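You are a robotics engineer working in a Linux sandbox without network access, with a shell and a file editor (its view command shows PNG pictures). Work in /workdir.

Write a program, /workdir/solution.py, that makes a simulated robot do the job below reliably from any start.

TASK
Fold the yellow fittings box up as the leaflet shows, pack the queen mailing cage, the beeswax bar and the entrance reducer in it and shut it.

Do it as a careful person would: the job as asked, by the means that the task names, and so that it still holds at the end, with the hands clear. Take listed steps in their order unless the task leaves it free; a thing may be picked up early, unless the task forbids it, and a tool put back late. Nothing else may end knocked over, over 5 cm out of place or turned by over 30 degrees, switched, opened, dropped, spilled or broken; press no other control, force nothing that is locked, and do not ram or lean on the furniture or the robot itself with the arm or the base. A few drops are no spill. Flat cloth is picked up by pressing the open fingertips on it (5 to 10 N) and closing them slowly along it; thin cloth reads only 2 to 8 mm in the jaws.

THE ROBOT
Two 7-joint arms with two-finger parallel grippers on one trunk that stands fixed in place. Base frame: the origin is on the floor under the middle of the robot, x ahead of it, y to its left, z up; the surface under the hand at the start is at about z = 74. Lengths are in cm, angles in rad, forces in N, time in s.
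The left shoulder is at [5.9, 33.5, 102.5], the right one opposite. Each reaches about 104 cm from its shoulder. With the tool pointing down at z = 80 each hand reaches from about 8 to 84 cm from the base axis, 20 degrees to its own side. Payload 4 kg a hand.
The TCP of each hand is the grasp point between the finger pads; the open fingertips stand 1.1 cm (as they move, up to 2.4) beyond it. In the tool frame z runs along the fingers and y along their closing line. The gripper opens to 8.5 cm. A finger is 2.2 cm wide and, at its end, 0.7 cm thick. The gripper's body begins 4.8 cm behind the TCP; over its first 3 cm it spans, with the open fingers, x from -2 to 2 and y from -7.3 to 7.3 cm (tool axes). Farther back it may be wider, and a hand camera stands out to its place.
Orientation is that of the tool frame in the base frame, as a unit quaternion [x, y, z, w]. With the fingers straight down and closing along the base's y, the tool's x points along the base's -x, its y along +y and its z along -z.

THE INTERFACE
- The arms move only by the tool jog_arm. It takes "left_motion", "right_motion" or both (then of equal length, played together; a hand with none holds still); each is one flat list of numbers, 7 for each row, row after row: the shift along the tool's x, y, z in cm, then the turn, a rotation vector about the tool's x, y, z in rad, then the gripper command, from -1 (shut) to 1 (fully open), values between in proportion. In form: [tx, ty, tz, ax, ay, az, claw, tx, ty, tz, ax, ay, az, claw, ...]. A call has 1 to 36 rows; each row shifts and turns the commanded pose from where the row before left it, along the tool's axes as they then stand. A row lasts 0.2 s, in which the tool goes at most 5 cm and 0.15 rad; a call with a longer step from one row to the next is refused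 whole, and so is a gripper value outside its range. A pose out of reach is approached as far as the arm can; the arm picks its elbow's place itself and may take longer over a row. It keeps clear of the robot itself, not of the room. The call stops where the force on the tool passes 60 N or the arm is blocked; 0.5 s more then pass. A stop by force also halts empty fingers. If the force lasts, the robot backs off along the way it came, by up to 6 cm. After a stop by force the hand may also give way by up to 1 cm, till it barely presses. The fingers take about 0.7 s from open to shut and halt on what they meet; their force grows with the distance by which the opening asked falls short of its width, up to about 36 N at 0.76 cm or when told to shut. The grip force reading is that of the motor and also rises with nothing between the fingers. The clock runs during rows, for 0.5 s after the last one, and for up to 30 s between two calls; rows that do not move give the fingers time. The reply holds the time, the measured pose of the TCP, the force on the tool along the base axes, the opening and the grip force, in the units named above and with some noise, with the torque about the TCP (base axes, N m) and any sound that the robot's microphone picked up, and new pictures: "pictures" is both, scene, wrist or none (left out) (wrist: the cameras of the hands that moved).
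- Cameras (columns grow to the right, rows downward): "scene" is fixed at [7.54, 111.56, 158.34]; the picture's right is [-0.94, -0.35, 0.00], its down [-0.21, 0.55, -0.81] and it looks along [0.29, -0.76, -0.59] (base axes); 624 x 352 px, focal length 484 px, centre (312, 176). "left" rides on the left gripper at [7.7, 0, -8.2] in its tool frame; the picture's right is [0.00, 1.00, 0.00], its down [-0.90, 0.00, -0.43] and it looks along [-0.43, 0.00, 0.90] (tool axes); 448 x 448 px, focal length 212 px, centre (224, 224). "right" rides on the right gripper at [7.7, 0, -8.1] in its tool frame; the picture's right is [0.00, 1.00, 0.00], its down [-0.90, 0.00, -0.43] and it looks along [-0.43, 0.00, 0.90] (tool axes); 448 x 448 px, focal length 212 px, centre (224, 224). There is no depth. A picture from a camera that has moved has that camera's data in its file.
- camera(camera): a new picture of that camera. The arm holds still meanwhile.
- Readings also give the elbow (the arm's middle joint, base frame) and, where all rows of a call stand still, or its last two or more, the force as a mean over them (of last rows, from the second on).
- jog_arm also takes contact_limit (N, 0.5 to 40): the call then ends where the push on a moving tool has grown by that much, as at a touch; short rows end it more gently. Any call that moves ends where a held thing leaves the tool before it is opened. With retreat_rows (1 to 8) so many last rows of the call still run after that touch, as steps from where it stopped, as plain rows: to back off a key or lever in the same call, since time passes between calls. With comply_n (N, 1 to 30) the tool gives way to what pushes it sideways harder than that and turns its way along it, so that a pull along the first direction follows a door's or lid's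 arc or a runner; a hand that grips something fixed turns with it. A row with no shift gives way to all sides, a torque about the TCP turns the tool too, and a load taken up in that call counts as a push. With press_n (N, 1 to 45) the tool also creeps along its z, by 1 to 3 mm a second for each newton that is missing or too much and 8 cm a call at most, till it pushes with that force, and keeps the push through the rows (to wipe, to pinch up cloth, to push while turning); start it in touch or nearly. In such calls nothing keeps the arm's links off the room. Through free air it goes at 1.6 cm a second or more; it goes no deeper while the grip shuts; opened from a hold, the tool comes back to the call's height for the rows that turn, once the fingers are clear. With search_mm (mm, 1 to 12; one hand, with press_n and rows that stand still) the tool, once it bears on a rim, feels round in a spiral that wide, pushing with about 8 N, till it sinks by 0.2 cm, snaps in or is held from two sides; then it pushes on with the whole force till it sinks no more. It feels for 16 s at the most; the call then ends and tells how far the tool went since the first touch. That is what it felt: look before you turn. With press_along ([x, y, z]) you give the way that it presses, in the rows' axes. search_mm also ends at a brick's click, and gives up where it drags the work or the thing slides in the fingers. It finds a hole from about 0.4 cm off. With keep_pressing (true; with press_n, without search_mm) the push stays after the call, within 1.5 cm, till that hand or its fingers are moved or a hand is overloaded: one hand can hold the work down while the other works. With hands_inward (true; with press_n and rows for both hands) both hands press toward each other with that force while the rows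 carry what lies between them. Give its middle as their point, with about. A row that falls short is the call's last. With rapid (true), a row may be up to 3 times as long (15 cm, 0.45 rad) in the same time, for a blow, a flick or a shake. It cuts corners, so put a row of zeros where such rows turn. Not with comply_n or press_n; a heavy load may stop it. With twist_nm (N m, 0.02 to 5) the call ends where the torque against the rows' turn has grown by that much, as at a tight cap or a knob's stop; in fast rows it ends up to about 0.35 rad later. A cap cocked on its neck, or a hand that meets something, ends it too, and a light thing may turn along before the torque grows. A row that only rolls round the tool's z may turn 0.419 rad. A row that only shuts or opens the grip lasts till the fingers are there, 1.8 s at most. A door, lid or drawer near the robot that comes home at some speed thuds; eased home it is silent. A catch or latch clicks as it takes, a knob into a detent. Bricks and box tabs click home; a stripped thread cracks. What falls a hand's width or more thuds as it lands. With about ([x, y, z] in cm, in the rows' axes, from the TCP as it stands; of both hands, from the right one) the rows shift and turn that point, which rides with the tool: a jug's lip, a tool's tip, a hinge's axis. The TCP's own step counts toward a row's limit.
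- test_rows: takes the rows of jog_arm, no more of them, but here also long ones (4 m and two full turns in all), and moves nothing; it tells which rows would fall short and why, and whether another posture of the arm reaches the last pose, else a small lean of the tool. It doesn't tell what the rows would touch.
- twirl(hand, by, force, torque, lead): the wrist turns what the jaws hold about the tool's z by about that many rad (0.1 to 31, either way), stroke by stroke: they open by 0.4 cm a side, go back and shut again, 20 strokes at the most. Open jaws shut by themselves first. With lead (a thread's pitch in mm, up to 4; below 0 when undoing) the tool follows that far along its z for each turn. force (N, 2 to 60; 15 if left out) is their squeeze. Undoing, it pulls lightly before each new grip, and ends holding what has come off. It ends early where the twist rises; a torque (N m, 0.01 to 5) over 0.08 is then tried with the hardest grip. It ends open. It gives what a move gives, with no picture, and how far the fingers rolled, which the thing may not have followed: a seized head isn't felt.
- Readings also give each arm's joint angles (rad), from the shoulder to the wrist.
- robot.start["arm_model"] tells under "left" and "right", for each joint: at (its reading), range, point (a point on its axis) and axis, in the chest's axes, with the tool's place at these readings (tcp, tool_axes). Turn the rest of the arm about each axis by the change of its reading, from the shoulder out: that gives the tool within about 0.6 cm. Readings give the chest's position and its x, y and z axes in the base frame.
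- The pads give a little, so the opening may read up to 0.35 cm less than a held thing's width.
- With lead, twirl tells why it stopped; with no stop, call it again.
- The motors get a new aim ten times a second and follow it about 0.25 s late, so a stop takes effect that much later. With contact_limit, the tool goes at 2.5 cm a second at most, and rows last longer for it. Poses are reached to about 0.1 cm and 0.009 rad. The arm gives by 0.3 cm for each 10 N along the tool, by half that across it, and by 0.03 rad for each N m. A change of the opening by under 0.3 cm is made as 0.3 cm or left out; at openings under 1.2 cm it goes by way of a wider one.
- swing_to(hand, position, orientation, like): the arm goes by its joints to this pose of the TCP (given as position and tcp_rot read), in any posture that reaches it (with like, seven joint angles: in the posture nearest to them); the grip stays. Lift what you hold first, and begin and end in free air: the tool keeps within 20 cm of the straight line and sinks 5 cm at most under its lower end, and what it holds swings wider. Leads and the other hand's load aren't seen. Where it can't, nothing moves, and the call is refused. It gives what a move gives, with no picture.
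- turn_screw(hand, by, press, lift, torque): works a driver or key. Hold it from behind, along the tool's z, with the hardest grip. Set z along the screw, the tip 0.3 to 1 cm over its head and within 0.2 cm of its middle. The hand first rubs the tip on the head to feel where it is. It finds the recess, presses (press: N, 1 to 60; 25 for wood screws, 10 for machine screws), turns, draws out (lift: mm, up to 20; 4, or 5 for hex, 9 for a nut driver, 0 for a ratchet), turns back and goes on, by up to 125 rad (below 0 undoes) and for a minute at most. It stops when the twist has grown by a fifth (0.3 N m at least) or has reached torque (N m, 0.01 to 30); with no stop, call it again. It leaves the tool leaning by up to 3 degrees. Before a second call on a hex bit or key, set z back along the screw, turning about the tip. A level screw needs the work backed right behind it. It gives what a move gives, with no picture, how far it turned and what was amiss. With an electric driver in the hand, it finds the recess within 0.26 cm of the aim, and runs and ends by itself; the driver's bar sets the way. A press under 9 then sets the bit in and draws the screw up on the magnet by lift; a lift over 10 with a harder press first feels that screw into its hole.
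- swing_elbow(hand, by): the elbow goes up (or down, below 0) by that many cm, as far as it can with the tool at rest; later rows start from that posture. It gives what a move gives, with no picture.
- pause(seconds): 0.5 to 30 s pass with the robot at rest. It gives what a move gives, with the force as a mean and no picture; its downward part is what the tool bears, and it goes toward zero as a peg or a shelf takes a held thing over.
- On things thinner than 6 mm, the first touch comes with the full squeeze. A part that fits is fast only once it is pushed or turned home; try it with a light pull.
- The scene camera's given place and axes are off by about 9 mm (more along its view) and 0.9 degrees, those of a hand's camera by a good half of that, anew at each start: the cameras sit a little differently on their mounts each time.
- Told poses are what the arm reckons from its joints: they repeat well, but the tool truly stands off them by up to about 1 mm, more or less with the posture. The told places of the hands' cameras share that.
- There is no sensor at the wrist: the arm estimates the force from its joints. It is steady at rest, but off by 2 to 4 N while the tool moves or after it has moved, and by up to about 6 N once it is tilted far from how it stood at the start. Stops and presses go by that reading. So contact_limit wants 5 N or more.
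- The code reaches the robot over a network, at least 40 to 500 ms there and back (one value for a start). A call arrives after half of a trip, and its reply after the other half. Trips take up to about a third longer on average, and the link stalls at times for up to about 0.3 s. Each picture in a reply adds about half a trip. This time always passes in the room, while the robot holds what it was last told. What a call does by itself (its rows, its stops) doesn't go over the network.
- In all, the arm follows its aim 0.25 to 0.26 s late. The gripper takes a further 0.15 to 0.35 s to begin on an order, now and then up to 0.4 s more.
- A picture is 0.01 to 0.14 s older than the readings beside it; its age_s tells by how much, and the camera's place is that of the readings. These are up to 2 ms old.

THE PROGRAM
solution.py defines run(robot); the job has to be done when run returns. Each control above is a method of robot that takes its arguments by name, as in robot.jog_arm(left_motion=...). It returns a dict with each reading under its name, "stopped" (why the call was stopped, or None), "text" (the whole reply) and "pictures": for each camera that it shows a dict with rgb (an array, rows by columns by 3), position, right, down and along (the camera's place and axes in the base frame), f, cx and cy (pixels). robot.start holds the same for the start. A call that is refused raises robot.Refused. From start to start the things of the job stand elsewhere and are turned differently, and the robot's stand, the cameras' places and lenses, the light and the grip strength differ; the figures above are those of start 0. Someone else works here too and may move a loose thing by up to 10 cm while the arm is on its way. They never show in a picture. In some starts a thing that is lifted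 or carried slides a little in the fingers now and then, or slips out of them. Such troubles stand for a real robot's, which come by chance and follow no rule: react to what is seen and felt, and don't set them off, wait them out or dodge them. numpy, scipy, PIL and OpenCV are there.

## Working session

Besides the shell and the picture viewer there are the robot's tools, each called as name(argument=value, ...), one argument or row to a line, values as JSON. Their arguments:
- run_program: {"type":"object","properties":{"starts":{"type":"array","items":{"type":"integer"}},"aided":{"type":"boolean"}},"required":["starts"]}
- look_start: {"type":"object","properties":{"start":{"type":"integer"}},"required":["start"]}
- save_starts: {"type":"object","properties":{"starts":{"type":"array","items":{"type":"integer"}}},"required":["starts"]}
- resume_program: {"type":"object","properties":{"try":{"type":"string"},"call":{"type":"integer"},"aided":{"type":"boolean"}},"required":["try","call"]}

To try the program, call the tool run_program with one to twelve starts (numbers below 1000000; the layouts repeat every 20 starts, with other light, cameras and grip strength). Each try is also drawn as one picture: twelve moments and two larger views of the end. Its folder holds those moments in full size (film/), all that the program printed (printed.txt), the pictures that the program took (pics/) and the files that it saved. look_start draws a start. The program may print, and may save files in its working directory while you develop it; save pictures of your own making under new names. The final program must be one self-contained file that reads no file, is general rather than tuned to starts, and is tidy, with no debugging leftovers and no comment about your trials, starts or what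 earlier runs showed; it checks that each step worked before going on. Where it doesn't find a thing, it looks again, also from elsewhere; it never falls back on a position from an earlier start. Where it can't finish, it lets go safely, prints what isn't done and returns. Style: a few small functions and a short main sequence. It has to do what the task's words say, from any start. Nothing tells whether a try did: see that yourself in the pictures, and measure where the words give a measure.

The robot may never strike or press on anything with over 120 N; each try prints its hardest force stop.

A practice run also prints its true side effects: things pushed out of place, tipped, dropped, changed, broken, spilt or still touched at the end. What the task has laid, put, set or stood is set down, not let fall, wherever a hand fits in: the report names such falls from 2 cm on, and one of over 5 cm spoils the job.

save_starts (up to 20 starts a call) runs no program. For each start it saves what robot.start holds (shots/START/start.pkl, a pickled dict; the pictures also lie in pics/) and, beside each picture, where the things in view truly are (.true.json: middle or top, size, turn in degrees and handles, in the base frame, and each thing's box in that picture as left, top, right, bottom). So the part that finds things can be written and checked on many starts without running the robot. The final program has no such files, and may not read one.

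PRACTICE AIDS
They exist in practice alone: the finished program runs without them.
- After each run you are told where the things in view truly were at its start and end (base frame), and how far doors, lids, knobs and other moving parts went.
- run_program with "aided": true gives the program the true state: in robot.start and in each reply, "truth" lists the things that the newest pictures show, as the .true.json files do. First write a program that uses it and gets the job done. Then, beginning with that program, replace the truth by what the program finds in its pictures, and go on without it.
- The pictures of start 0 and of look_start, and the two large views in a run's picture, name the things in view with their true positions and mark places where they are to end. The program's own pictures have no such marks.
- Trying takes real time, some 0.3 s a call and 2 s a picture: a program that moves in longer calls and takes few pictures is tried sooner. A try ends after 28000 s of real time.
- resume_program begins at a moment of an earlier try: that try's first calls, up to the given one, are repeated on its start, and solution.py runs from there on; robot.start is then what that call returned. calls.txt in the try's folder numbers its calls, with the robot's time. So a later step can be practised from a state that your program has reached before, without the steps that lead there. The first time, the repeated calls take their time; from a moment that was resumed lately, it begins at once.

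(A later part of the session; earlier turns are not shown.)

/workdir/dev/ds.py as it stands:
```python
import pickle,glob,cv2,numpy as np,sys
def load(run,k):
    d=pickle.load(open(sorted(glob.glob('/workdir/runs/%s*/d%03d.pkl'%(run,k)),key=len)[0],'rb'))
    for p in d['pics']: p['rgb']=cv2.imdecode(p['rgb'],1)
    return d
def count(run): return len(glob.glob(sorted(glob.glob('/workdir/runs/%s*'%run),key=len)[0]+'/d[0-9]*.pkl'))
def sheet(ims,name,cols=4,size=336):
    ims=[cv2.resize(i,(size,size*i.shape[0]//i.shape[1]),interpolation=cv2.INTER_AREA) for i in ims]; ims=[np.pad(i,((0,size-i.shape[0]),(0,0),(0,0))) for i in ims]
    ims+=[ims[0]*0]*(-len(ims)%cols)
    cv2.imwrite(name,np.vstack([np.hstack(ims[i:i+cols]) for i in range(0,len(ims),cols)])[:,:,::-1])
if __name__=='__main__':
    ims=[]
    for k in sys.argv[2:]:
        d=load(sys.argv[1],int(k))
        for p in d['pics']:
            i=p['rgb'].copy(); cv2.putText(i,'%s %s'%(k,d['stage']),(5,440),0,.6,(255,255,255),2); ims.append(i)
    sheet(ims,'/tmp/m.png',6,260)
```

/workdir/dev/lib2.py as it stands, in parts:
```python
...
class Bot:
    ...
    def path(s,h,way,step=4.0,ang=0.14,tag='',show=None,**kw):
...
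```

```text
truly, parts that move: yellow fittings box back wall turns from 90 (shut) to 0 (open) degrees: -0 at the start, -1.4 to 90.5 on the way, 87.4 at the end; yellow fittings box right back ear turns from 90 (shut) to 0 (open) degrees: 0 at the start, -74.6 to 90 on the way, 89.4 at the end; yellow fittings box right side turns from 90 (shut) to 0 (open) degrees: 0 at the start, 0 to 160.1 on the way, 89.4 at the end; yellow fittings box lid turns from 90 (shut) to 0 (open) degrees: 0 at the start, -0.5 to 93.6 on the way, 93.6 at the end; yellow fittings box left back ear turns from 90 (shut) to 0 (open) degrees: 0 at the start, -73.3 to 89.4 on the way, 89.4 at the end; yellow fittings box right lid wing turns from 90 (shut) to 0 (open) degrees: 0 at the start, 0 to 110.8 on the way, 88.3 at the end; yellow fittings box left side turns from 90 (shut) to 0 (open) degrees: 0 at the start, 0 to 159.6 on the way, 89.4 at the end; yellow fittings box front wall turns from 90 (shut) to 0 (open) degrees: -0 at the start, -0.1 to 92.5 on the way, 89.4 at the end
pack: the thing is not between the fingers
The box is folded, packed and shut.

start 416: the program ran to its end; ended at 1305 s after 593 calls; force stops 0; side effects: none; picture: runs/067_start416/film.png
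truly, at the start (base frame, cm): yellow fittings box middle [35.7, 20.1, 74.1], turned 7.0 degrees; queen mailing cage middle [56.1, -3.7, 75.0], turned -153.0 degrees; yellow fittings box inside top [35.7, 20.3, 74.3], turned 7.0 degrees; beeswax bar middle [36.9, -4.1, 74.9], turned 31.0 degrees; entrance reducer middle [44.8, -19.3, 74.9], turned -11.0 degrees; fittings box leaflet middle [67.1, 27.4, 87.3], turned -88.0 degrees; yellow fittings box right side middle [46.7, 21.5, 74.1], turned to 0.0 degrees (shut 90.0, open 0.0); yellow fittings box right back ear middle [45.5, 31.4, 74.1], turned to 0.0 degrees (shut 90.0, open 0.0); yellow fittings box right front ear middle [48.0, 11.3, 74.1], turned to -0.0 degrees (shut 90.0, open 0.0); yellow fittings box back wall middle [34.5, 30.1, 74.1], turned to -0.0 degrees (shut 90.0, open 0.0); yellow fittings box front wall middle [37.0, 10.1, 74.1], turned to -0.0 degrees (shut 90.0, open 0.0); yellow fittings box right lid wing middle [43.2, 41.1, 74.1], turned to 0.0 degrees (shut 90.0, open 0.0); yellow fittings box wall top middle [37.3, 7.4, 74.1], turned to -0.0 degrees (shut 90.0, open 0.0); yellow fittings box inner wall middle [37.6, 4.7, 74.1], turned to 0.0 degrees (shut 90.0, open 0.0); yellow fittings box lid middle [33.3, 39.6, 74.1], turned to 0.0 degrees (shut 90.0, open 0.0); yellow fittings box left side middle [24.7, 18.7, 74.1], turned to 0.0 degrees (shut 90.0, open 0.0)
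truly, at the end (base frame, cm): yellow fittings box inside top [37.2, 20.2, 74.3], turned 0.0 degrees; yellow fittings box wall top middle [37.2, 12.7, 78.9], turned to 91.3 degrees (shut 90.0, open 0.0); yellow fittings box front wall middle [37.2, 12.3, 76.6], turned to 89.4 degrees (shut 90.0, open 0.0); yellow fittings box lid flap middle [37.2, 13.5, 76.6], turned to 85.6 degrees (shut 90.0, open 0.0); yellow fittings box lid middle [37.2, 20.7, 78.8], turned to 94.0 degrees (shut 90.0, open 0.0); yellow fittings box back wall middle [37.2, 27.8, 76.6], turned to 87.4 degrees (shut 90.0, open 0.0); yellow fittings box right lid wing middle [45.5, 20.5, 76.9], turned to 88.0 degrees (shut 90.0, open 0.0); yellow fittings box right side middle [45.9, 20.0, 76.6], turned to 89.5 degrees (shut 90.0, open 0.0); yellow fittings box left lid wing middle [29.0, 20.5, 76.9], turned to 88.0 degrees (shut 90.0, open 0.0); yellow fittings box left side middle [28.6, 20.0, 76.6], turned to 89.5 degrees (shut 90.0, open 0.0); fittings box leaflet middle [67.1, 27.4, 87.3], turned -88.0 degrees
truly, parts that move: yellow fittings box right side turns from 90 (shut) to 0 (open) degrees: 0 at the start, 0 to 159.9 on the way, 89.5 at the end; yellow fittings box right back ear turns from 90 (shut) to 0 (open) degrees: 0 at the start, -75.1 to 90 on the way, 89.4 at the end; yellow fittings box right front ear turns from 90 (shut) to 0 (open) degrees: -0 at the start, -75.1 to 106.3 on the way, 89.6 at the end; yellow fittings box back wall turns from 90 (shut) to 0 (open) degrees: -0 at the start, -1.4 to 90.5 on the way, 87.4 at the end; yellow fittings box front wall turns from 90 (shut) to 0 (open) degrees: -0 at the start, -0.1 to 92.1 on the way, 89.4 at the end; yellow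 fittings box right lid wing turns from 90 (shut) to 0 (open) degrees: 0 at the start, 0 to 111.6 on the way, 88 at the end; yellow fittings box wall top turns from 90 (shut) to 0 (open) degrees: -0 at the start, -0 to 95 on the way, 91.3 at the end; yellow fittings box inner wall turns from 90 (shut) to 0 (open) degrees: 0 at the start, 0 to 120.9 on the way, 87.9 at the end
The box is folded, packed and shut.

start 417: the program ran to its end; ended at 1163 s after 581 calls; force stops 0; side effects: none; picture: runs/067_start417/film.png
truly, at the start (base frame, cm): yellow fittings box middle [57.3, 8.9, 74.1], turned -15.0 degrees; queen mailing cage middle [38.3, -14.6, 75.0], turned -157.0 degrees; yellow fittings box inside top [57.4, 9.0, 74.3], turned -15.0 degrees; beeswax bar middle [53.1, -20.6, 74.9], turned 161.0 degrees; entrance reducer middle [65.4, -29.7, 74.9], turned -176.0 degrees; yellow fittings box left side middle [46.6, 11.7, 74.1], turned to 0.0 degrees (shut 90.0, open 0.0); yellow fittings box back wall middle [59.9, 18.6, 74.1], turned to -0.0 degrees (shut 90.0, open 0.0); yellow fittings box front wall middle [54.8, -0.9, 74.1], turned to -0.0 degrees (shut 90.0, open 0.0); yellow fittings box left back ear middle [49.2, 21.4, 74.1], turned to 0.0 degrees (shut 90.0, open 0.0); yellow fittings box left front ear middle [44.0, 1.7, 74.1], turned to -0.0 degrees (shut 90.0, open 0.0); yellow fittings box wall top middle [54.1, -3.5, 74.1], turned to -0.0 degrees (shut 90.0, open 0.0); yellow fittings box right side middle [68.0, 6.1, 74.1], turned to 0.0 degrees (shut 90.0, open 0.0); yellow fittings box inner wall middle [53.4, -6.1, 74.1], turned to 0.0 degrees (shut 90.0, open 0.0); yellow fittings box right back ear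 middle [70.5, 15.8, 74.1], turned to 0.0 degrees (shut 90.0, open 0.0); yellow fittings box right front ear middle [65.4, -3.8, 74.1], turned to -0.0 degrees (shut 90.0, open 0.0); yellow fittings box lid middle [62.3, 27.9, 74.1], turned to 0.0 degrees (shut 90.0, open 0.0)
truly, at the end (base frame, cm): yellow fittings box inside top [44.2, 15.3, 74.3], turned -1.0 degrees; yellow fittings box wall top middle [44.1, 7.8, 79.0], turned to 88.1 degrees (shut 90.0, open 0.0); yellow fittings box front wall middle [44.1, 7.4, 76.6], turned to 89.4 degrees (shut 90.0, open 0.0); yellow fittings box inner wall middle [44.1, 8.1, 76.6], turned to 91.1 degrees (shut 90.0, open 0.0); yellow fittings box lid flap middle [44.1, 8.6, 76.6], turned to 85.5 degrees (shut 90.0, open 0.0); yellow fittings box lid middle [44.2, 15.8, 78.7], turned to 94.1 degrees (shut 90.0, open 0.0); yellow fittings box back wall middle [44.2, 22.9, 76.6], turned to 87.5 degrees (shut 90.0, open 0.0); yellow fittings box right side middle [52.8, 15.0, 76.6], turned to 89.5 degrees (shut 90.0, open 0.0); yellow fittings box left lid wing middle [35.9, 15.6, 76.9], turned to 88.3 degrees (shut 90.0, open 0.0); yellow fittings box left side middle [35.5, 15.2, 76.6], turned to 89.5 degrees (shut 90.0, open 0.0); fittings box leaflet middle [83.0, 18.9, 87.3], turned -101.0 degrees; slotted separator middle [54.0, 73.5, 78.7], turned -90.0 degrees; follower board middle [59.0, 73.5, 81.7], turned -90.0 degrees; board rack middle [56.5, 73.5, 76.1], turned -90.0 degrees
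truly, parts that move: yellow fittings box left side turns from 90 (shut) to 0 (open) degrees: 0 at the start, 0 to 159.7 on the way, 89.5 at the end; yellow fittings box back wall turns from 90 (shut) to 0 (open) degrees: -0 at the start, -1.6 to 90.5 on the way, 87.5 at the end; yellow fittings box front wall turns from 90 (shut) to 0 (open) degrees: -0 at the start, -0.1 to 92.3 on the way, 89.4 at the end; yellow fittings box left back ear turns from 90 (shut) to 0 (open) degrees: 0 at the start, -73.9 to 89.5 on the way, 89.5 at the end; yellow fittings box left front ear turns from 90 (shut) to 0 (open) degrees: -0 at the start, -73.9 to 106.6 on the way, 89.6 at the end; yellow fittings box wall top turns from 90 (shut) to 0 (open) degrees: -0 at the start, -0 to 91.1 on the way, 88.1 at the end; yellow fittings box right side turns from 90 (shut) to 0 (open) degrees: 0 at the start, 0 to 159.7 on the way, 89.5 at the end; yellow fittings box inner wall turns from 90 (shut) to 0 (open) degrees: 0 at the start, 0 to 120.8 on the way, 91.1 at the end
The box is folded, packed and shut.

start 418: the program ran to its end; ended at 1283 s after 697 calls; force stops 0; side effects: none; picture: runs/067_start418/film.png
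truly, at the start (base frame, cm): yellow fittings box middle [44.7, 12.0, 74.1], turned 10.0 degrees; queen mailing cage middle [42.7, -16.2, 75.0], turned -27.0 degrees; yellow fittings box inside top [44.7, 12.2, 74.3], turned 10.0 degrees; beeswax bar middle [60.9, -1.8, 74.9], turned 25.0 degrees; entrance reducer middle [54.4, -15.3, 74.9], turned 39.0 degrees; yellow fittings box right back ear middle [53.8, 23.8, 74.1], turned to 0.0 degrees (shut 90.0, open 0.0); yellow fittings box right side middle [55.6, 14.0, 74.1], turned to 0.0 degrees (shut 90.0, open 0.0); yellow fittings box back wall middle [42.9, 21.9, 74.1], turned to -0.0 degrees (shut 90.0, open 0.0); yellow fittings box right lid wing middle [51.0, 33.4, 74.1], turned to 0.0 degrees (shut 90.0, open 0.0); yellow fittings box inner wall middle [47.5, -3.2, 74.1], turned to 0.0 degrees (shut 90.0, open 0.0); yellow fittings box lid middle [41.2, 31.3, 74.1], turned to 0.0 degrees (shut 90.0, open 0.0); yellow fittings box wall top middle [47.0, -0.6, 74.1], turned to -0.0 degrees (shut 90.0, open 0.0); yellow fittings box right front ear middle [57.4, 3.9, 74.1], turned to -0.0 degrees (shut 90.0, open 0.0); yellow fittings box front wall middle [46.5, 2.1, 74.1], turned to -0.0 degrees (shut 90.0, open 0.0); yellow fittings box left back ear middle [32.1, 19.9, 74.1], turned to 0.0 degrees (shut 90.0, open 0.0); yellow fittings box left side middle [33.8, 10.0, 74.1], turned to 0.0 degrees (shut 90.0, open 0.0)
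truly, at the end (base frame, cm): yellow fittings box middle [42.0, 20.2, 74.1], turned 0.0 degrees; queen mailing cage middle [37.4, 19.9, 75.3], turned -90.0 degrees; yellow fittings box inside top [42.0, 20.3, 74.3], turned 0.0 degrees; beeswax bar middle [37.3, 20.4, 77.1], turned -90.0 degrees; entrance reducer middle [54.4, -15.3, 74.9], turned 39.0 degrees; yellow fittings box lid flap middle [41.9, 43.6, 86.9], turned to 49.9 degrees (shut 90.0, open 0.0); yellow fittings box right lid wing middle [50.1, 37.0, 82.3], turned to 89.2 degrees (shut 90.0, open 0.0); yellow fittings box lid middle [41.9, 37.8, 80.6], turned to 10.4 degrees (shut 90.0, open 0.0); yellow fittings box left lid wing middle [33.7, 36.9, 82.3], turned to 89.8 degrees (shut 90.0, open 0.0); yellow fittings box wall top middle [42.0, 12.8, 79.0], turned to 89.2 degrees (shut 90.0, open 0.0); yellow fittings box right side middle [50.6, 20.2, 76.6], turned to 89.3 degrees (shut 90.0, open 0.0); yellow fittings box inner wall middle [42.0, 13.2, 76.6], turned to 89.9 degrees (shut 90.0, open 0.0); yellow fittings box front wall middle [42.0, 12.5, 76.6], turned to 89.4 degrees (shut 90.0, open 0.0); yellow fittings box right back ear middle [47.9, 27.7, 76.6], turned to 86.0 degrees (shut 90.0, open 0.0); yellow fittings box back wall middle [41.9, 30.0, 75.2], turned to 26.7 degrees (shut 90.0, open 0.0); yellow fittings box left back ear middle [35.9, 27.7, 76.6], turned to 84.5 degrees (shut 90.0, open 0.0)
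truly, parts that move: yellow fittings box right back ear turns from 90 (shut) to 0 (open) degrees: 0 at the start, -73.5 to 86.2 on the way, 86 at the end; yellow fittings box right side turns from 90 (shut) to 0 (open) degrees: 0 at the start, 0 to 159.9 on the way, 89.3 at the end; yellow fittings box back wall turns from 90 (shut) to 0 (open) degrees: -0 at the start, -1.1 to 27.7 on the way, 26.7 at the end; yellow fittings box right lid wing turns from 90 (shut) to 0 (open) degrees: 0 at the start, 0 to 109.9 on the way, 89.2 at the end; yellow fittings box inner wall turns from 90 (shut) to 0 (open) degrees: 0 at the start, 0 to 121.2 on the way, 89.9 at the end; yellow fittings box lid turns from 90 (shut) to 0 (open) degrees: 0 at the start, -0.5 to 11.9 on the way, 10.4 at the end; yellow fittings box wall top turns from 90 (shut) to 0 (open) degrees: -0 at the start, -0 to 92.6 on the way, 89.2 at the end; yellow fittings box right front ear turns from 90 (shut) to 0 (open) degrees: -0 at the start, -73.5 to 104.7 on the way, 89.6 at the end
pack: stopped in row 5 (right hand): the held thing left the tool; the commanded pose is now the measured one
pack: the thing came down on something else
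pack: the thing is no longer where it was
pack: the thing is no longer where it was
pack: the thing is not to be seen
pack: the thing is no longer where it was
pack: the thing is no longer where it was
pack: the thing is not to be seen
Not done: pack the queen mailing cage; pack the beeswax bar; pack the entrance reducer; shut the lid

start 419: the program ran to its end; ended at 1220 s after 568 calls; force stops 0; side effects: none; picture: runs/067_start419/film.png
truly, at the start (base frame, cm): yellow fittings box middle [43.4, 14.0, 74.1], turned -15.0 degrees; queen mailing cage middle [43.5, -12.7, 75.0], turned 53.0 degrees; yellow fittings box inside top [43.5, 14.2, 74.3], turned -15.0 degrees; beeswax bar middle [60.6, -10.8, 74.9], turned -135.0 degrees; entrance reducer middle [57.0, -19.0, 74.9], turned -9.0 degrees; yellow fittings box front wall middle [40.9, 4.3, 74.1], turned to -0.0 degrees (shut 90.0, open 0.0); yellow fittings box right side middle [54.1, 11.2, 74.1], turned to 0.0 degrees (shut 90.0, open 0.0); yellow fittings box wall top middle [40.2, 1.6, 74.1], turned to -0.0 degrees (shut 90.0, open 0.0); yellow fittings box back wall middle [46.0, 23.8, 74.1], turned to -0.0 degrees (shut 90.0, open 0.0); yellow fittings box right front ear middle [51.5, 1.3, 74.1], turned to -0.0 degrees (shut 90.0, open 0.0); yellow fittings box left side middle [32.7, 16.8, 74.1], turned to 0.0 degrees (shut 90.0, open 0.0); yellow fittings box inner wall middle [39.5, -1.0, 74.1], turned to 0.0 degrees (shut 90.0, open 0.0); yellow fittings box left front ear middle [30.2, 6.9, 74.1], turned to -0.0 degrees (shut 90.0, open 0.0); yellow fittings box right back ear middle [56.7, 20.9, 74.1], turned to 0.0 degrees (shut 90.0, open 0.0); yellow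 fittings box left back ear middle [35.3, 26.5, 74.1], turned to 0.0 degrees (shut 90.0, open 0.0); yellow fittings box lid middle [48.4, 33.0, 74.1], turned to 0.0 degrees (shut 90.0, open 0.0)
truly, at the end (base frame, cm): yellow fittings box inside top [44.0, 20.0, 74.3], turned 0.0 degrees; yellow fittings box wall top middle [44.0, 12.5, 78.9], turned to 90.9 degrees (shut 90.0, open 0.0); yellow fittings box front wall middle [44.0, 12.2, 76.6], turned to 89.4 degrees (shut 90.0, open 0.0); yellow fittings box inner wall middle [44.0, 12.9, 76.6], turned to 88.3 degrees (shut 90.0, open 0.0); yellow fittings box lid flap middle [44.0, 13.3, 76.6], turned to 85.6 degrees (shut 90.0, open 0.0); yellow fittings box lid middle [44.0, 20.6, 78.8], turned to 94.0 degrees (shut 90.0, open 0.0); yellow fittings box back wall middle [44.0, 27.6, 76.6], turned to 87.4 degrees (shut 90.0, open 0.0); yellow fittings box right lid wing middle [52.3, 20.3, 76.9], turned to 87.9 degrees (shut 90.0, open 0.0); yellow fittings box right side middle [52.7, 19.9, 76.6], turned to 89.5 degrees (shut 90.0, open 0.0); yellow fittings box left lid wing middle [35.8, 20.3, 76.9], turned to 88.0 degrees (shut 90.0, open 0.0); yellow fittings box left side middle [35.4, 19.9, 76.6], turned to 89.5 degrees (shut 90.0, open 0.0); fittings box leaflet middle [82.5, 17.6, 87.3], turned -100.0 degrees; slotted separator middle [54.0, 78.5, 78.7], turned -90.0 degrees; follower board middle [59.0, 78.5, 81.7], turned -90.0 degrees; board rack middle [56.5, 78.5, 76.1], turned -90.0 degrees
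truly, parts that move: yellow fittings box front wall turns from 90 (shut) to 0 (open) degrees: -0 at the start, -0.1 to 92.5 on the way, 89.4 at the end; yellow fittings box right side turns from 90 (shut) to 0 (open) degrees: 0 at the start, 0 to 159.4 on the way, 89.5 at the end; yellow fittings box wall top turns from 90 (shut) to 0 (open) degrees: -0 at the start, -0 to 93.5 on the way, 90.9 at the end; yellow fittings box back wall turns from 90 (shut) to 0 (open) degrees: -0 at the start, -1.3 to 90.5 on the way, 87.4 at the end; yellow fittings box right front ear turns from 90 (shut) to 0 (open) degrees: -0 at the start, -71.9 to 106.1 on the way, 89.6 at the end; yellow fittings box left side turns from 90 (shut) to 0 (open) degrees: 0 at the start, 0 to 159.6 on the way, 89.5 at the end; yellow fittings box inner wall turns from 90 (shut) to 0 (open) degrees: 0 at the start, 0 to 120.2 on the way, 88.3 at the end; yellow fittings box left front ear turns from 90 (shut) to 0 (open) degrees: -0 at the start, -73.6 to 106.6 on the way, 89.6 at the end
The box is folded, packed and shut.
```

```bash
cd /workdir && cat > dev/sheet2.py <<'E'
import sys,glob,os
from PIL import Image, ImageDraw
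r,a,b=sys.argv[1],int(sys.argv[2]),int(sys.argv[3])
cam=sys.argv[4] if len(sys.argv)>4 else 'right'
P=[p for p in sorted(glob.glob(f'/workdir/runs/{r}/pics/*_{cam}.png')) if a<=int(os.path.basename(p).split('_')[0])<=b]
S=300; cols=5
W=Image.new('RGB',(cols*S,((len(P)+cols-1)//cols)*S))
for i,p in enumerate(P):
    im=Image.open(p).convert('RGB').resize((S,S)); ImageDraw.Draw(im).text((4,4),os.path.basename(p),fill=(255,0,0)); W.paste(im,(i%cols*S,i//cols*S))
W.save('/tmp/m.png'); print(len(P))
E
ls runs/067_start418/pics | grep png | tr '\n' ' ' | tail -c 1300; python3 dev/sheet2.py 067_start418 555 680
```

```text
g 447_right.png 459_left.png 460_right.png 466_left.png 467_right.png 474_left.png 475_right.png 485_left.png 486_right.png 488_left.png 489_right.png 502_left.png 503_right.png 507_left.png 508_right.png 532_left.png 533_right.png 537_left.png 538_right.png 548_right.png 550_right.png 553_right.png 560_left.png 561_right.png 572_left.png 573_right.png 575_right.png 577_right.png 579_right.png 581_right.png 583_right.png 585_right.png 587_right.png 590_right.png 597_left.png 598_right.png 611_left.png 612_right.png 614_right.png 616_right.png 618_right.png 621_right.png 623_right.png 625_right.png 627_right.png 631_right.png 638_left.png 639_right.png 641_right.png 643_right.png 645_right.png 647_right.png 649_right.png 651_right.png 653_right.png 656_right.png 663_left.png 664_right.png 666_right.png 669_right.png 671_right.png 673_right.png 675_right.png 677_right.png 679_right.png 685_left.png 686_right.png 688_right.png 690_right.png 692_right.png 694_right.png 696_right.png 698_right.png 700_right.png 703_right.png 710_left.png 711_right.png 713_right.png 715_right.png 718_right.png 720_right.png 722_right.png 724_right.png 726_right.png 729_right.png 736_left.png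 737_right.png 739_right.png 741_right.png 743_right.png 745_right.png 748_right.png 751_right.png 753_right.png 37
```

View /tmp/m.png

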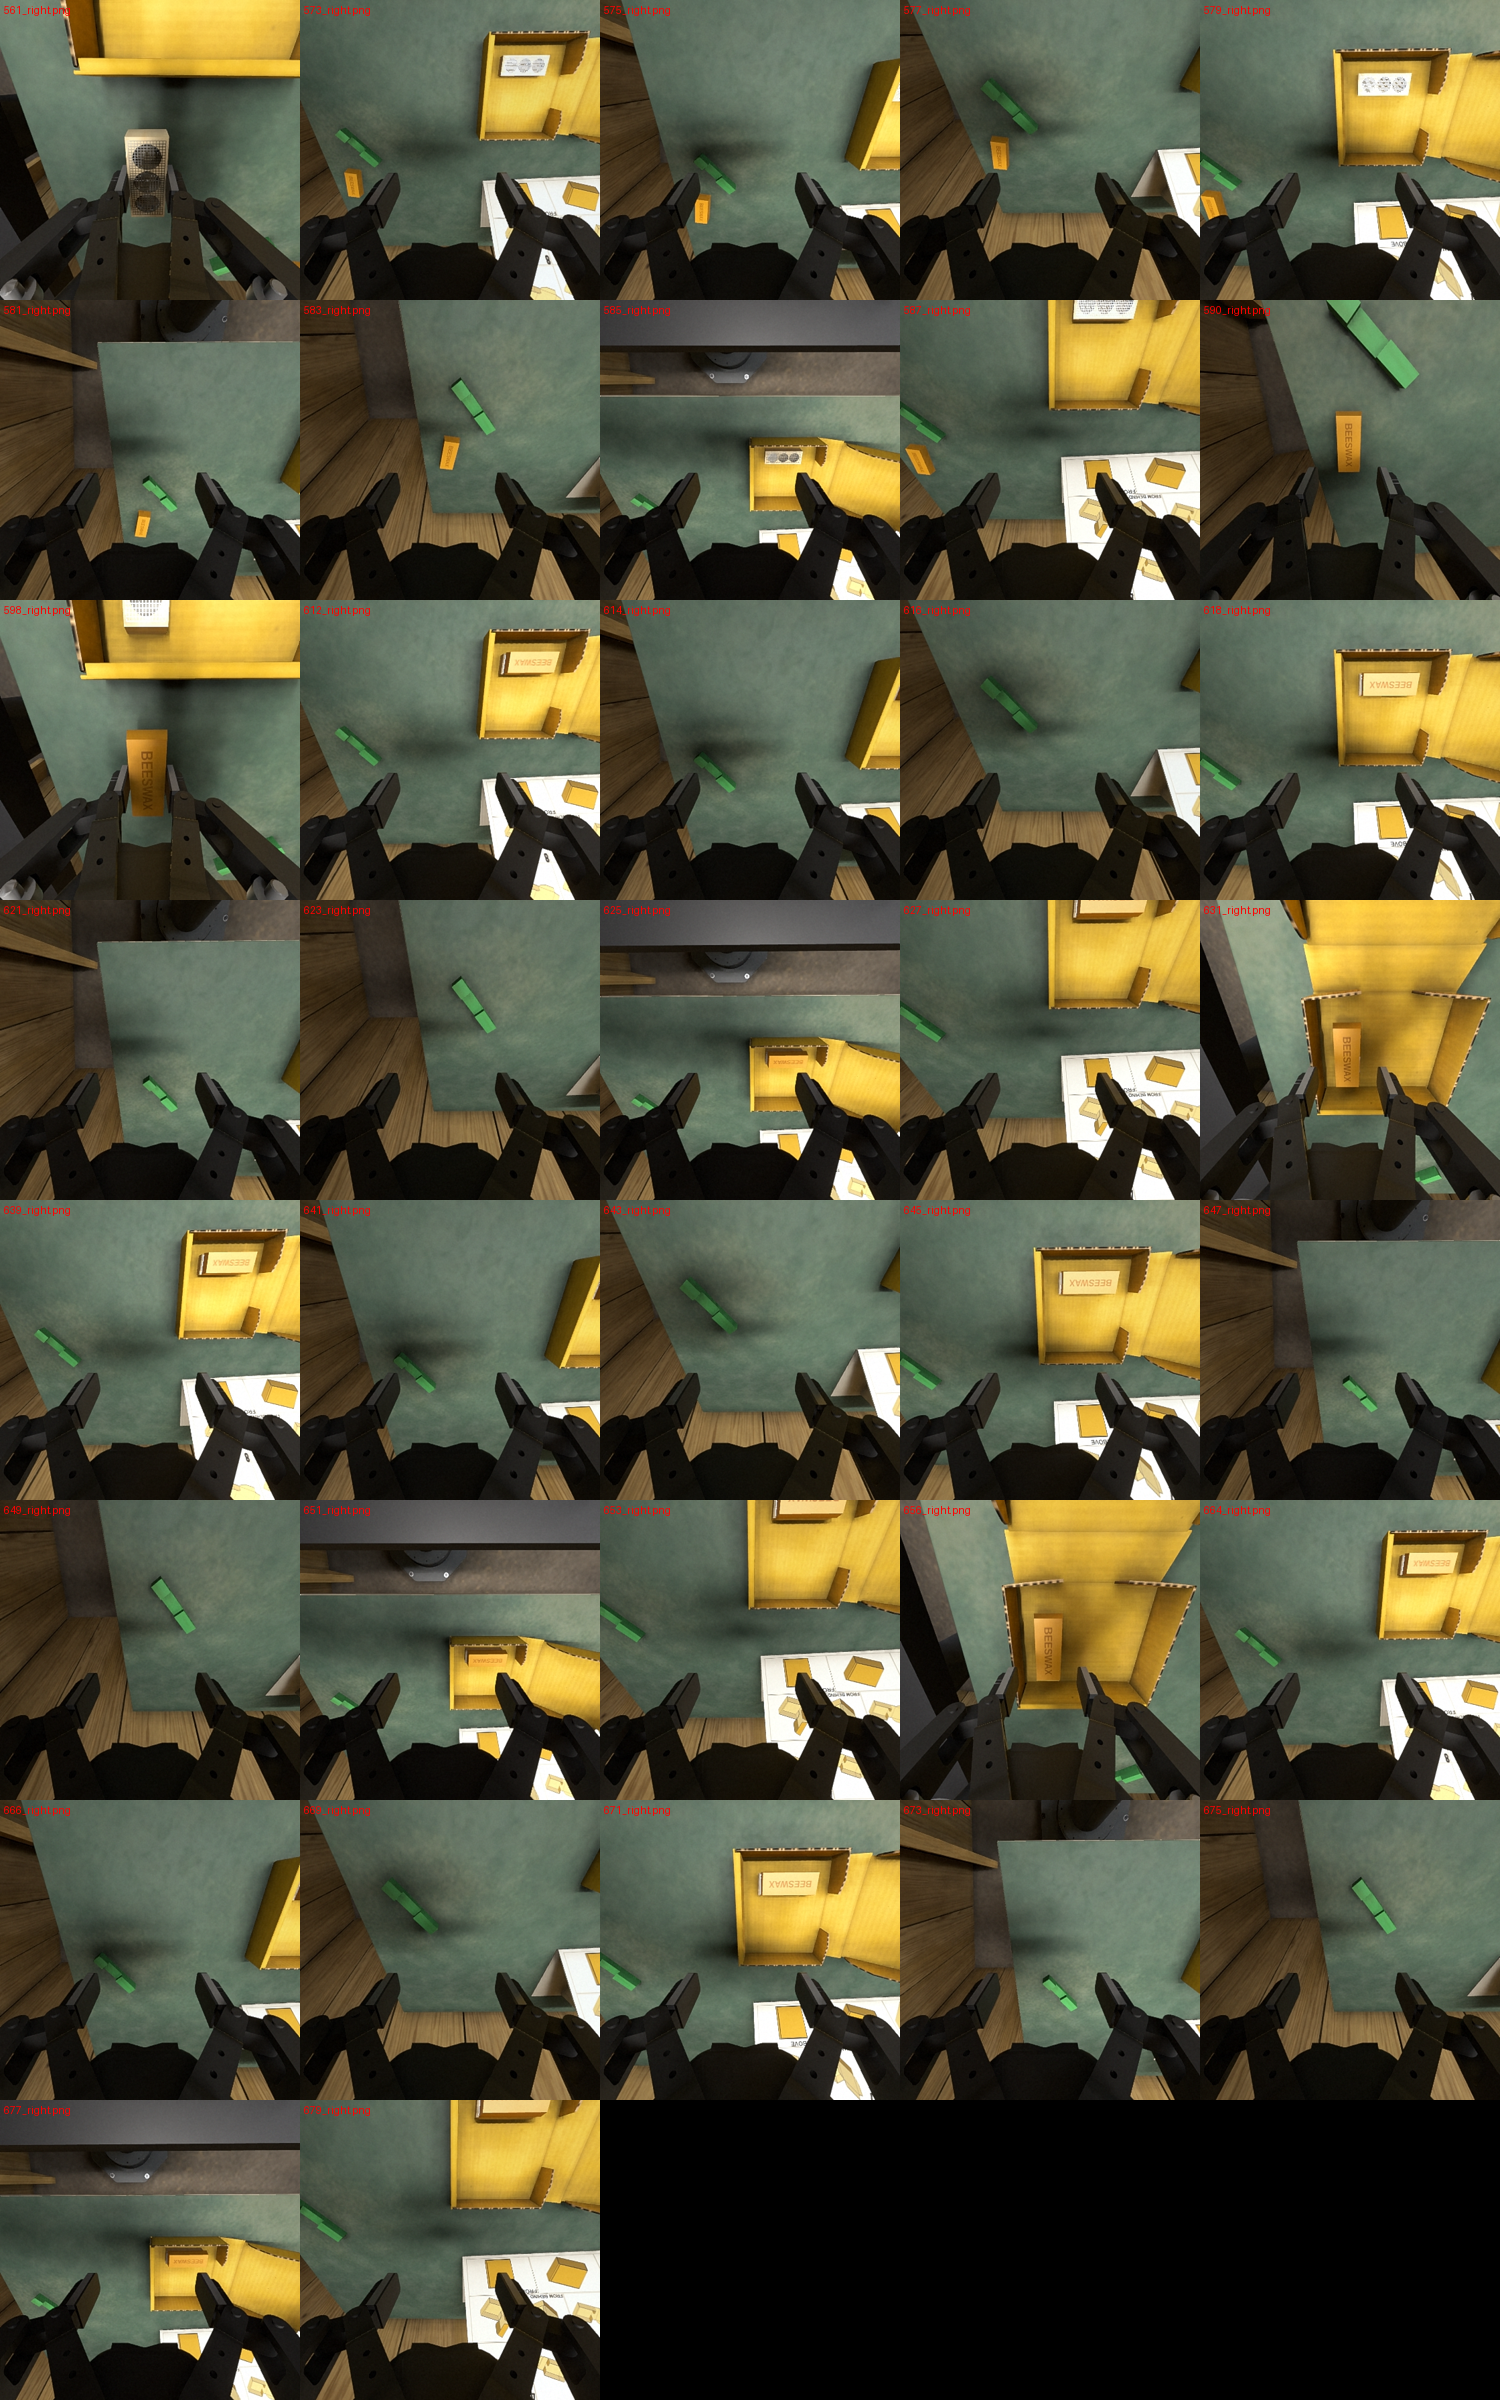

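```bash
cd /workdir && ls runs/067_start412/pics | grep right.png | tr '\n' ' ' | tail -c 620; python3 dev/sheet2.py 067_start412 610 730; cp /tmp/m.png /tmp/m1.png;  ls runs/067_start411/pics | grep right.png | tr '\n' ' ' | tail -c 420; python3 dev/sheet2.py 067_start411 545 640
```

```text
png 438_right.png 447_right.png 455_right.png 464_right.png 467_right.png 480_right.png 486_right.png 493_right.png 503_right.png 506_right.png 520_right.png 526_right.png 534_right.png 545_right.png 550_right.png 562_right.png 566_right.png 578_right.png 584_right.png 608_right.png 613_right.png 624_right.png 627_right.png 634_right.png 645_right.png 648_right.png 655_right.png 665_right.png 668_right.png 675_right.png 687_right.png 689_right.png 691_right.png 693_right.png 696_right.png 708_right.png 710_right.png 712_right.png 714_right.png 717_right.png 724_right.png 735_right.png 740_right.png 759_right.png 21
427_right.png 440_right.png 446_right.png 453_right.png 462_right.png 465_right.png 480_right.png 486_right.png 494_right.png 506_right.png 509_right.png 522_right.png 528_right.png 552_right.png 557_right.png 568_right.png 571_right.png 578_right.png 589_right.png 592_right.png 606_right.png 608_right.png 611_right.png 618_right.png 627_right.png 630_right.png 638_right.png 649_right.png 654_right.png 673_right.png 14
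```

View /tmp/m1.png

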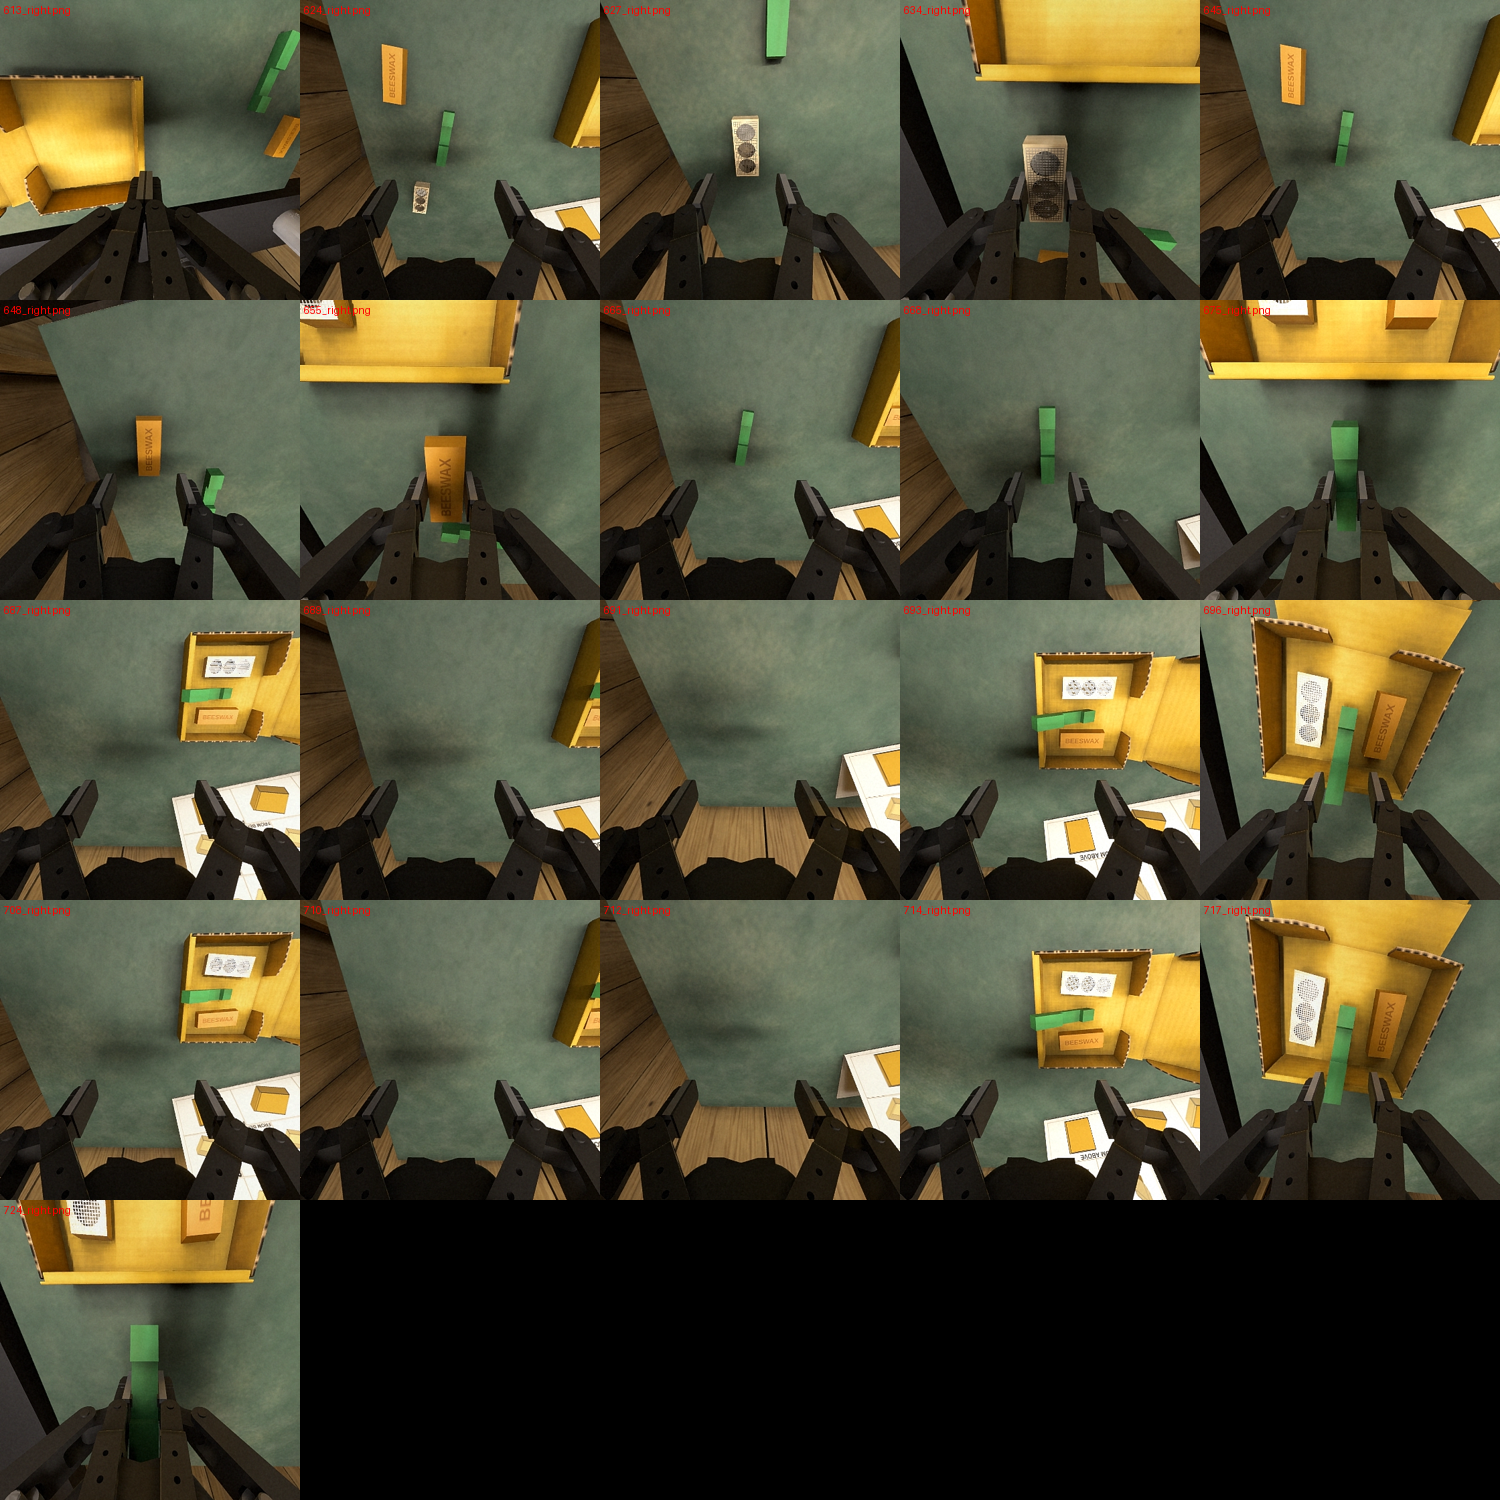

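View /tmp/m.png

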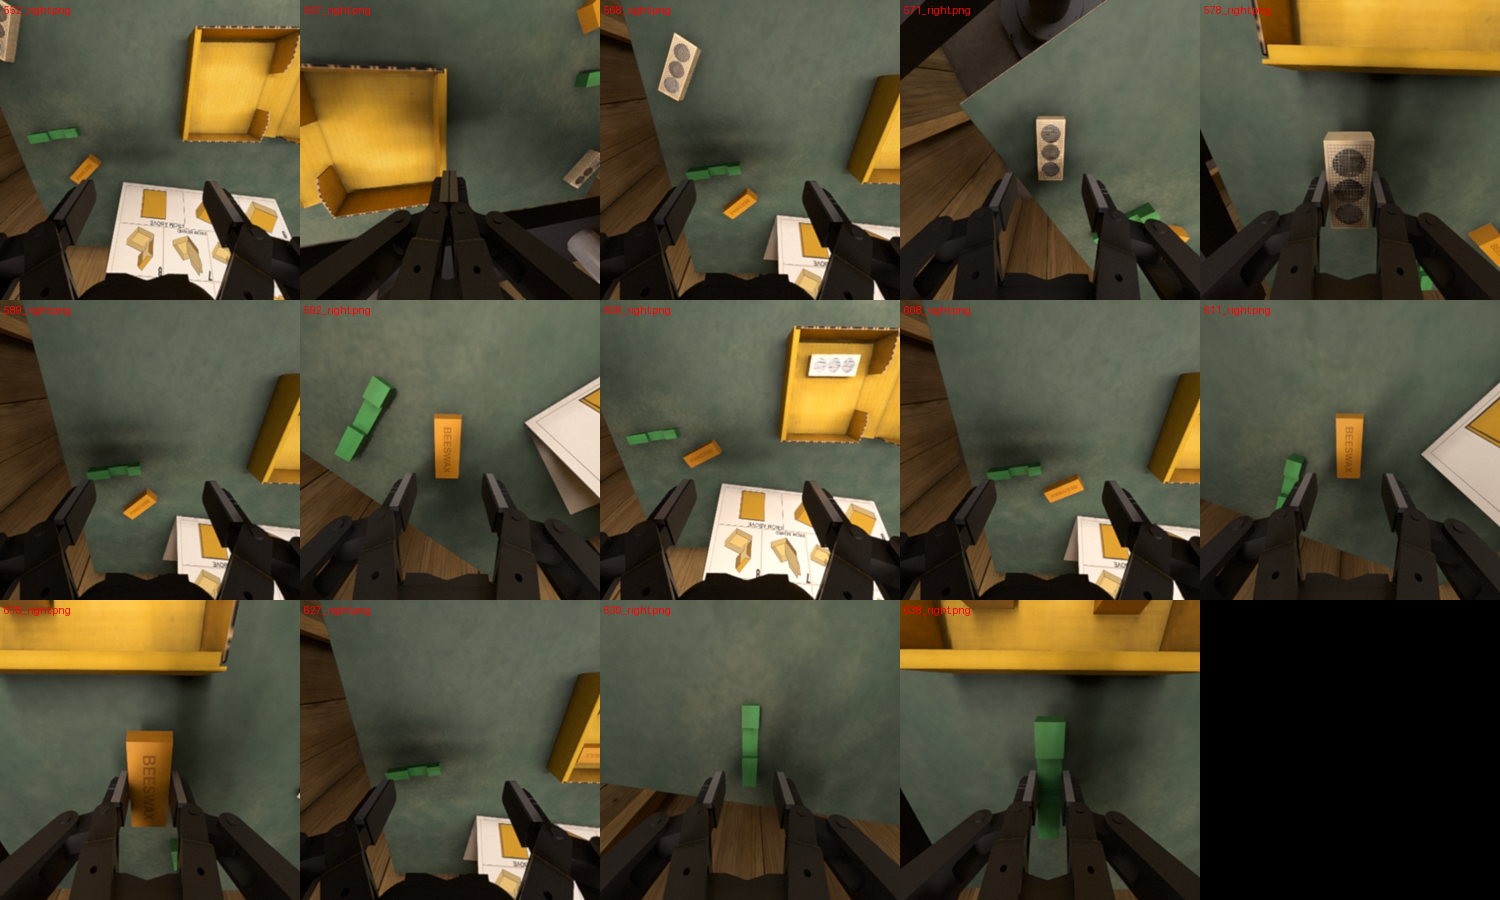

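```bash
cd /workdir && cat dev/v2.py; nproc; ls runs | tr '\n' ' ' | tail -c 1500; df -h /workdir | tail -1
```

```text
import sys,time; sys.path.insert(0,'/workdir/dev')
from ds import *
DEBUG=[]
for f in ('a_head','b_model','c_box'): exec(open('/workdir/dev/src/%s.py'%f).read())
np.set_printoptions(precision=2, suppress=True, linewidth=200)
def scene(run,k):
    d=load(run,k); b=Box(); b.place,b.angles,b.flat=d['place'],dict(d['angles']),d['flat']
    return d,b,[View(p,o,m) for p,o,m in zip(d['pics'],d['opening'],d['mounts'])]
def overlay(v,solids,z=2):
    im=cv2.resize(v.picture['rgb'],None,fx=z,fy=z,interpolation=cv2.INTER_CUBIC)
    for faces,n,_ in solids:
        front=int(n@(v.camera()[0]-faces[0].mean(0))>0)
        cv2.polylines(im,[np.int32(16*(z*(v.project(faces[front])+.5)-.5))],True,(0,0,255),1,cv2.LINE_AA,4)
    im[cv2.resize(v.clear,None,fx=z,fy=z)<.5]//=2
    return im
def masks(run,ks,size=300):
    ims=[]
    for k in ks:
        d,b,V=scene(run,k); v=V[-1]; ims.append(v.picture['rgb'])
        for t in THINGS: ims.append(np.uint8(np.dstack([255*THINGS[t]['mask'](v,b)*v.clear]*3)))
    sheet(ims,'/tmp/m.png',4,size)
def masks(run,ks,size=300):
    ims=[]
    for k in ks:
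        d,b,V=scene(run,k); v=V[-1]; ims.append(v.picture['rgb']); ims.append(np.uint8(np.dstack([255*bar_mask(v,v.paint(b.solids())[::2,::2])*v.clear]*3)))
    sheet(ims,'/tmp/m.png',6,size)
def finds(run,ks=None,quiet=True):
    for k in ks or range(1,count(run)+1):
        d,b,V=scene(run,k)
        if d['kind']!='find': continue
        v=V[0]; K={n[0]:t for n,t in d['known'].items() if n[:3] in ('que','bee','ent')}; line=''; bad=False; got=set()
        for kind in (BAR,REDUCER):
            DEBUG.clear(); ts=find_things(v,kind,b); order=''
            for sc,sh,p,sp in DEBUG:
                e,n=min((np.hypot(*(p[:2]-K[n]['centre'][:2])),n) for n in K); ok=[t for t in ts if t.place is p]
                line+=' %s%s(%.1f %.2f+%.2f s%.2f%s)'%(n if e<1.5 else '?%.0f,%.0f'%tuple(p[:2]),'' if ok else '-',e,sc,sh,sp,' w%.2f'%ok[0].warmth if ok else '')
                bad|=bool(ok) and e>1.0 or not ok and e>1.5 and sc+sh>1.8 and sp>.65
                if ok: got.add(n)
            w={min((np.hypot(*(t.place[:2]-K[n]['centre'][:2])),n) for n in K)[1]:t.warmth for t in ts}
            if 'q' in w and 'b' in w and w['q']>w['b']: bad=True; line+=' SWAP'
        for n in K:
            c=np.array(K[n]['centre']); px=v.project(c)
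            if n not in got and (px>35).all() and (px<413).all() and np.abs(c-v.picture['position'])[:2].max()<25 and cv2.erode(v.clear,np.ones((51,51)))[int(px[1]),int(px[0])]: bad=True; line+=' MISS '+n
        if bad or not quiet: print(run[4:],k,line)
src=open('/workdir/dev/src/z_dev.py').read(); exec(src[src.index('TRUE='):src.index('class Spy')])
def truth_of(d):
    p,a,_=true_state(d['truth']); return p,{**d['angles'],**a}
def errs(run,ks=None):
    """place error of each view alone, with true angles"""
    for k in ks or range(3,count(run)+1):
        d,b,V=scene(run,k)
        if d['kind']!='look' or d['flat']!='floor': continue
        P,A=truth_of(d)
        if P is None: continue
        out=''
        for v in V:
            x=fit([v],lambda t:box_solids(t,A),P,np.array([1,1,2.])); e,f=agreement([v],box_solids(x,A)); R=np.array(v.picture['right'])
            out+='  %s q%.2f yaw %4.0f z %2.0f'%(' '.join('%5.2f'%t for t in x-P),f/e,np.degrees(np.arctan2(-R[0],R[1])),v.picture['position'][2]-74)
        print('%2d %-12s'%(k,d['stage'][-12:]),out)
2
002_start6 003_start4 004_start4 005_start4 006_start4 007_start4 008_start4 009_start4 010_start4 011_start4 012_start4 013_start4 014_start4 015_start4 016_start4 017_start4 018_start4 019_start4 020_start4 021_start4 022_start4 023_start4 024_start4 025_start4 026_start4 027_start4 028_start4 029_start4 030_start4 031_start4 032_start4 033_start4 034_start4 035_start4 036_start4 037_start4 038_start4 039_start4 040_start4 041_start4 042_start3 043_start3 044_start3 045_start3 046_start3 047_start16 048_start10 048_start16 048_start2 048_start7 049_start12 049_start2 050_start12 050_start2 050_start3 051_start2 051_start3 052_start0 052_start1 052_start4 052_start5 053_start0 053_start1 053_start10 053_start3 054_start11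 054_start13 054_start6 054_start7 054_start8 054_start9 055_start6 056_start14 056_start15 056_start16 056_start17 056_start18 056_start19 056_start2 057_start100 057_start101 057_start102 057_start103 057_start104 057_start105 058_start105 059_start16 060_start24 060_start32 061_start19 062_start205 062_start207 062_start208 062_start210 062_start212 062_start216 062_start223 062_start237 062_start254 062_start269 063_start300 063_start301 063_start302 063_start303 063_start304 063_start305 063_start306 063_start307 063_start308 063_start309 064_start212 065_start301 065_start309 066_start301 067_start410 067_start411 067_start412 067_start413 067_start414 067_start415 067_start416 067_start417 067_start418 067_start419 /dev/vda        252G  6.7G   75G   9% /
```

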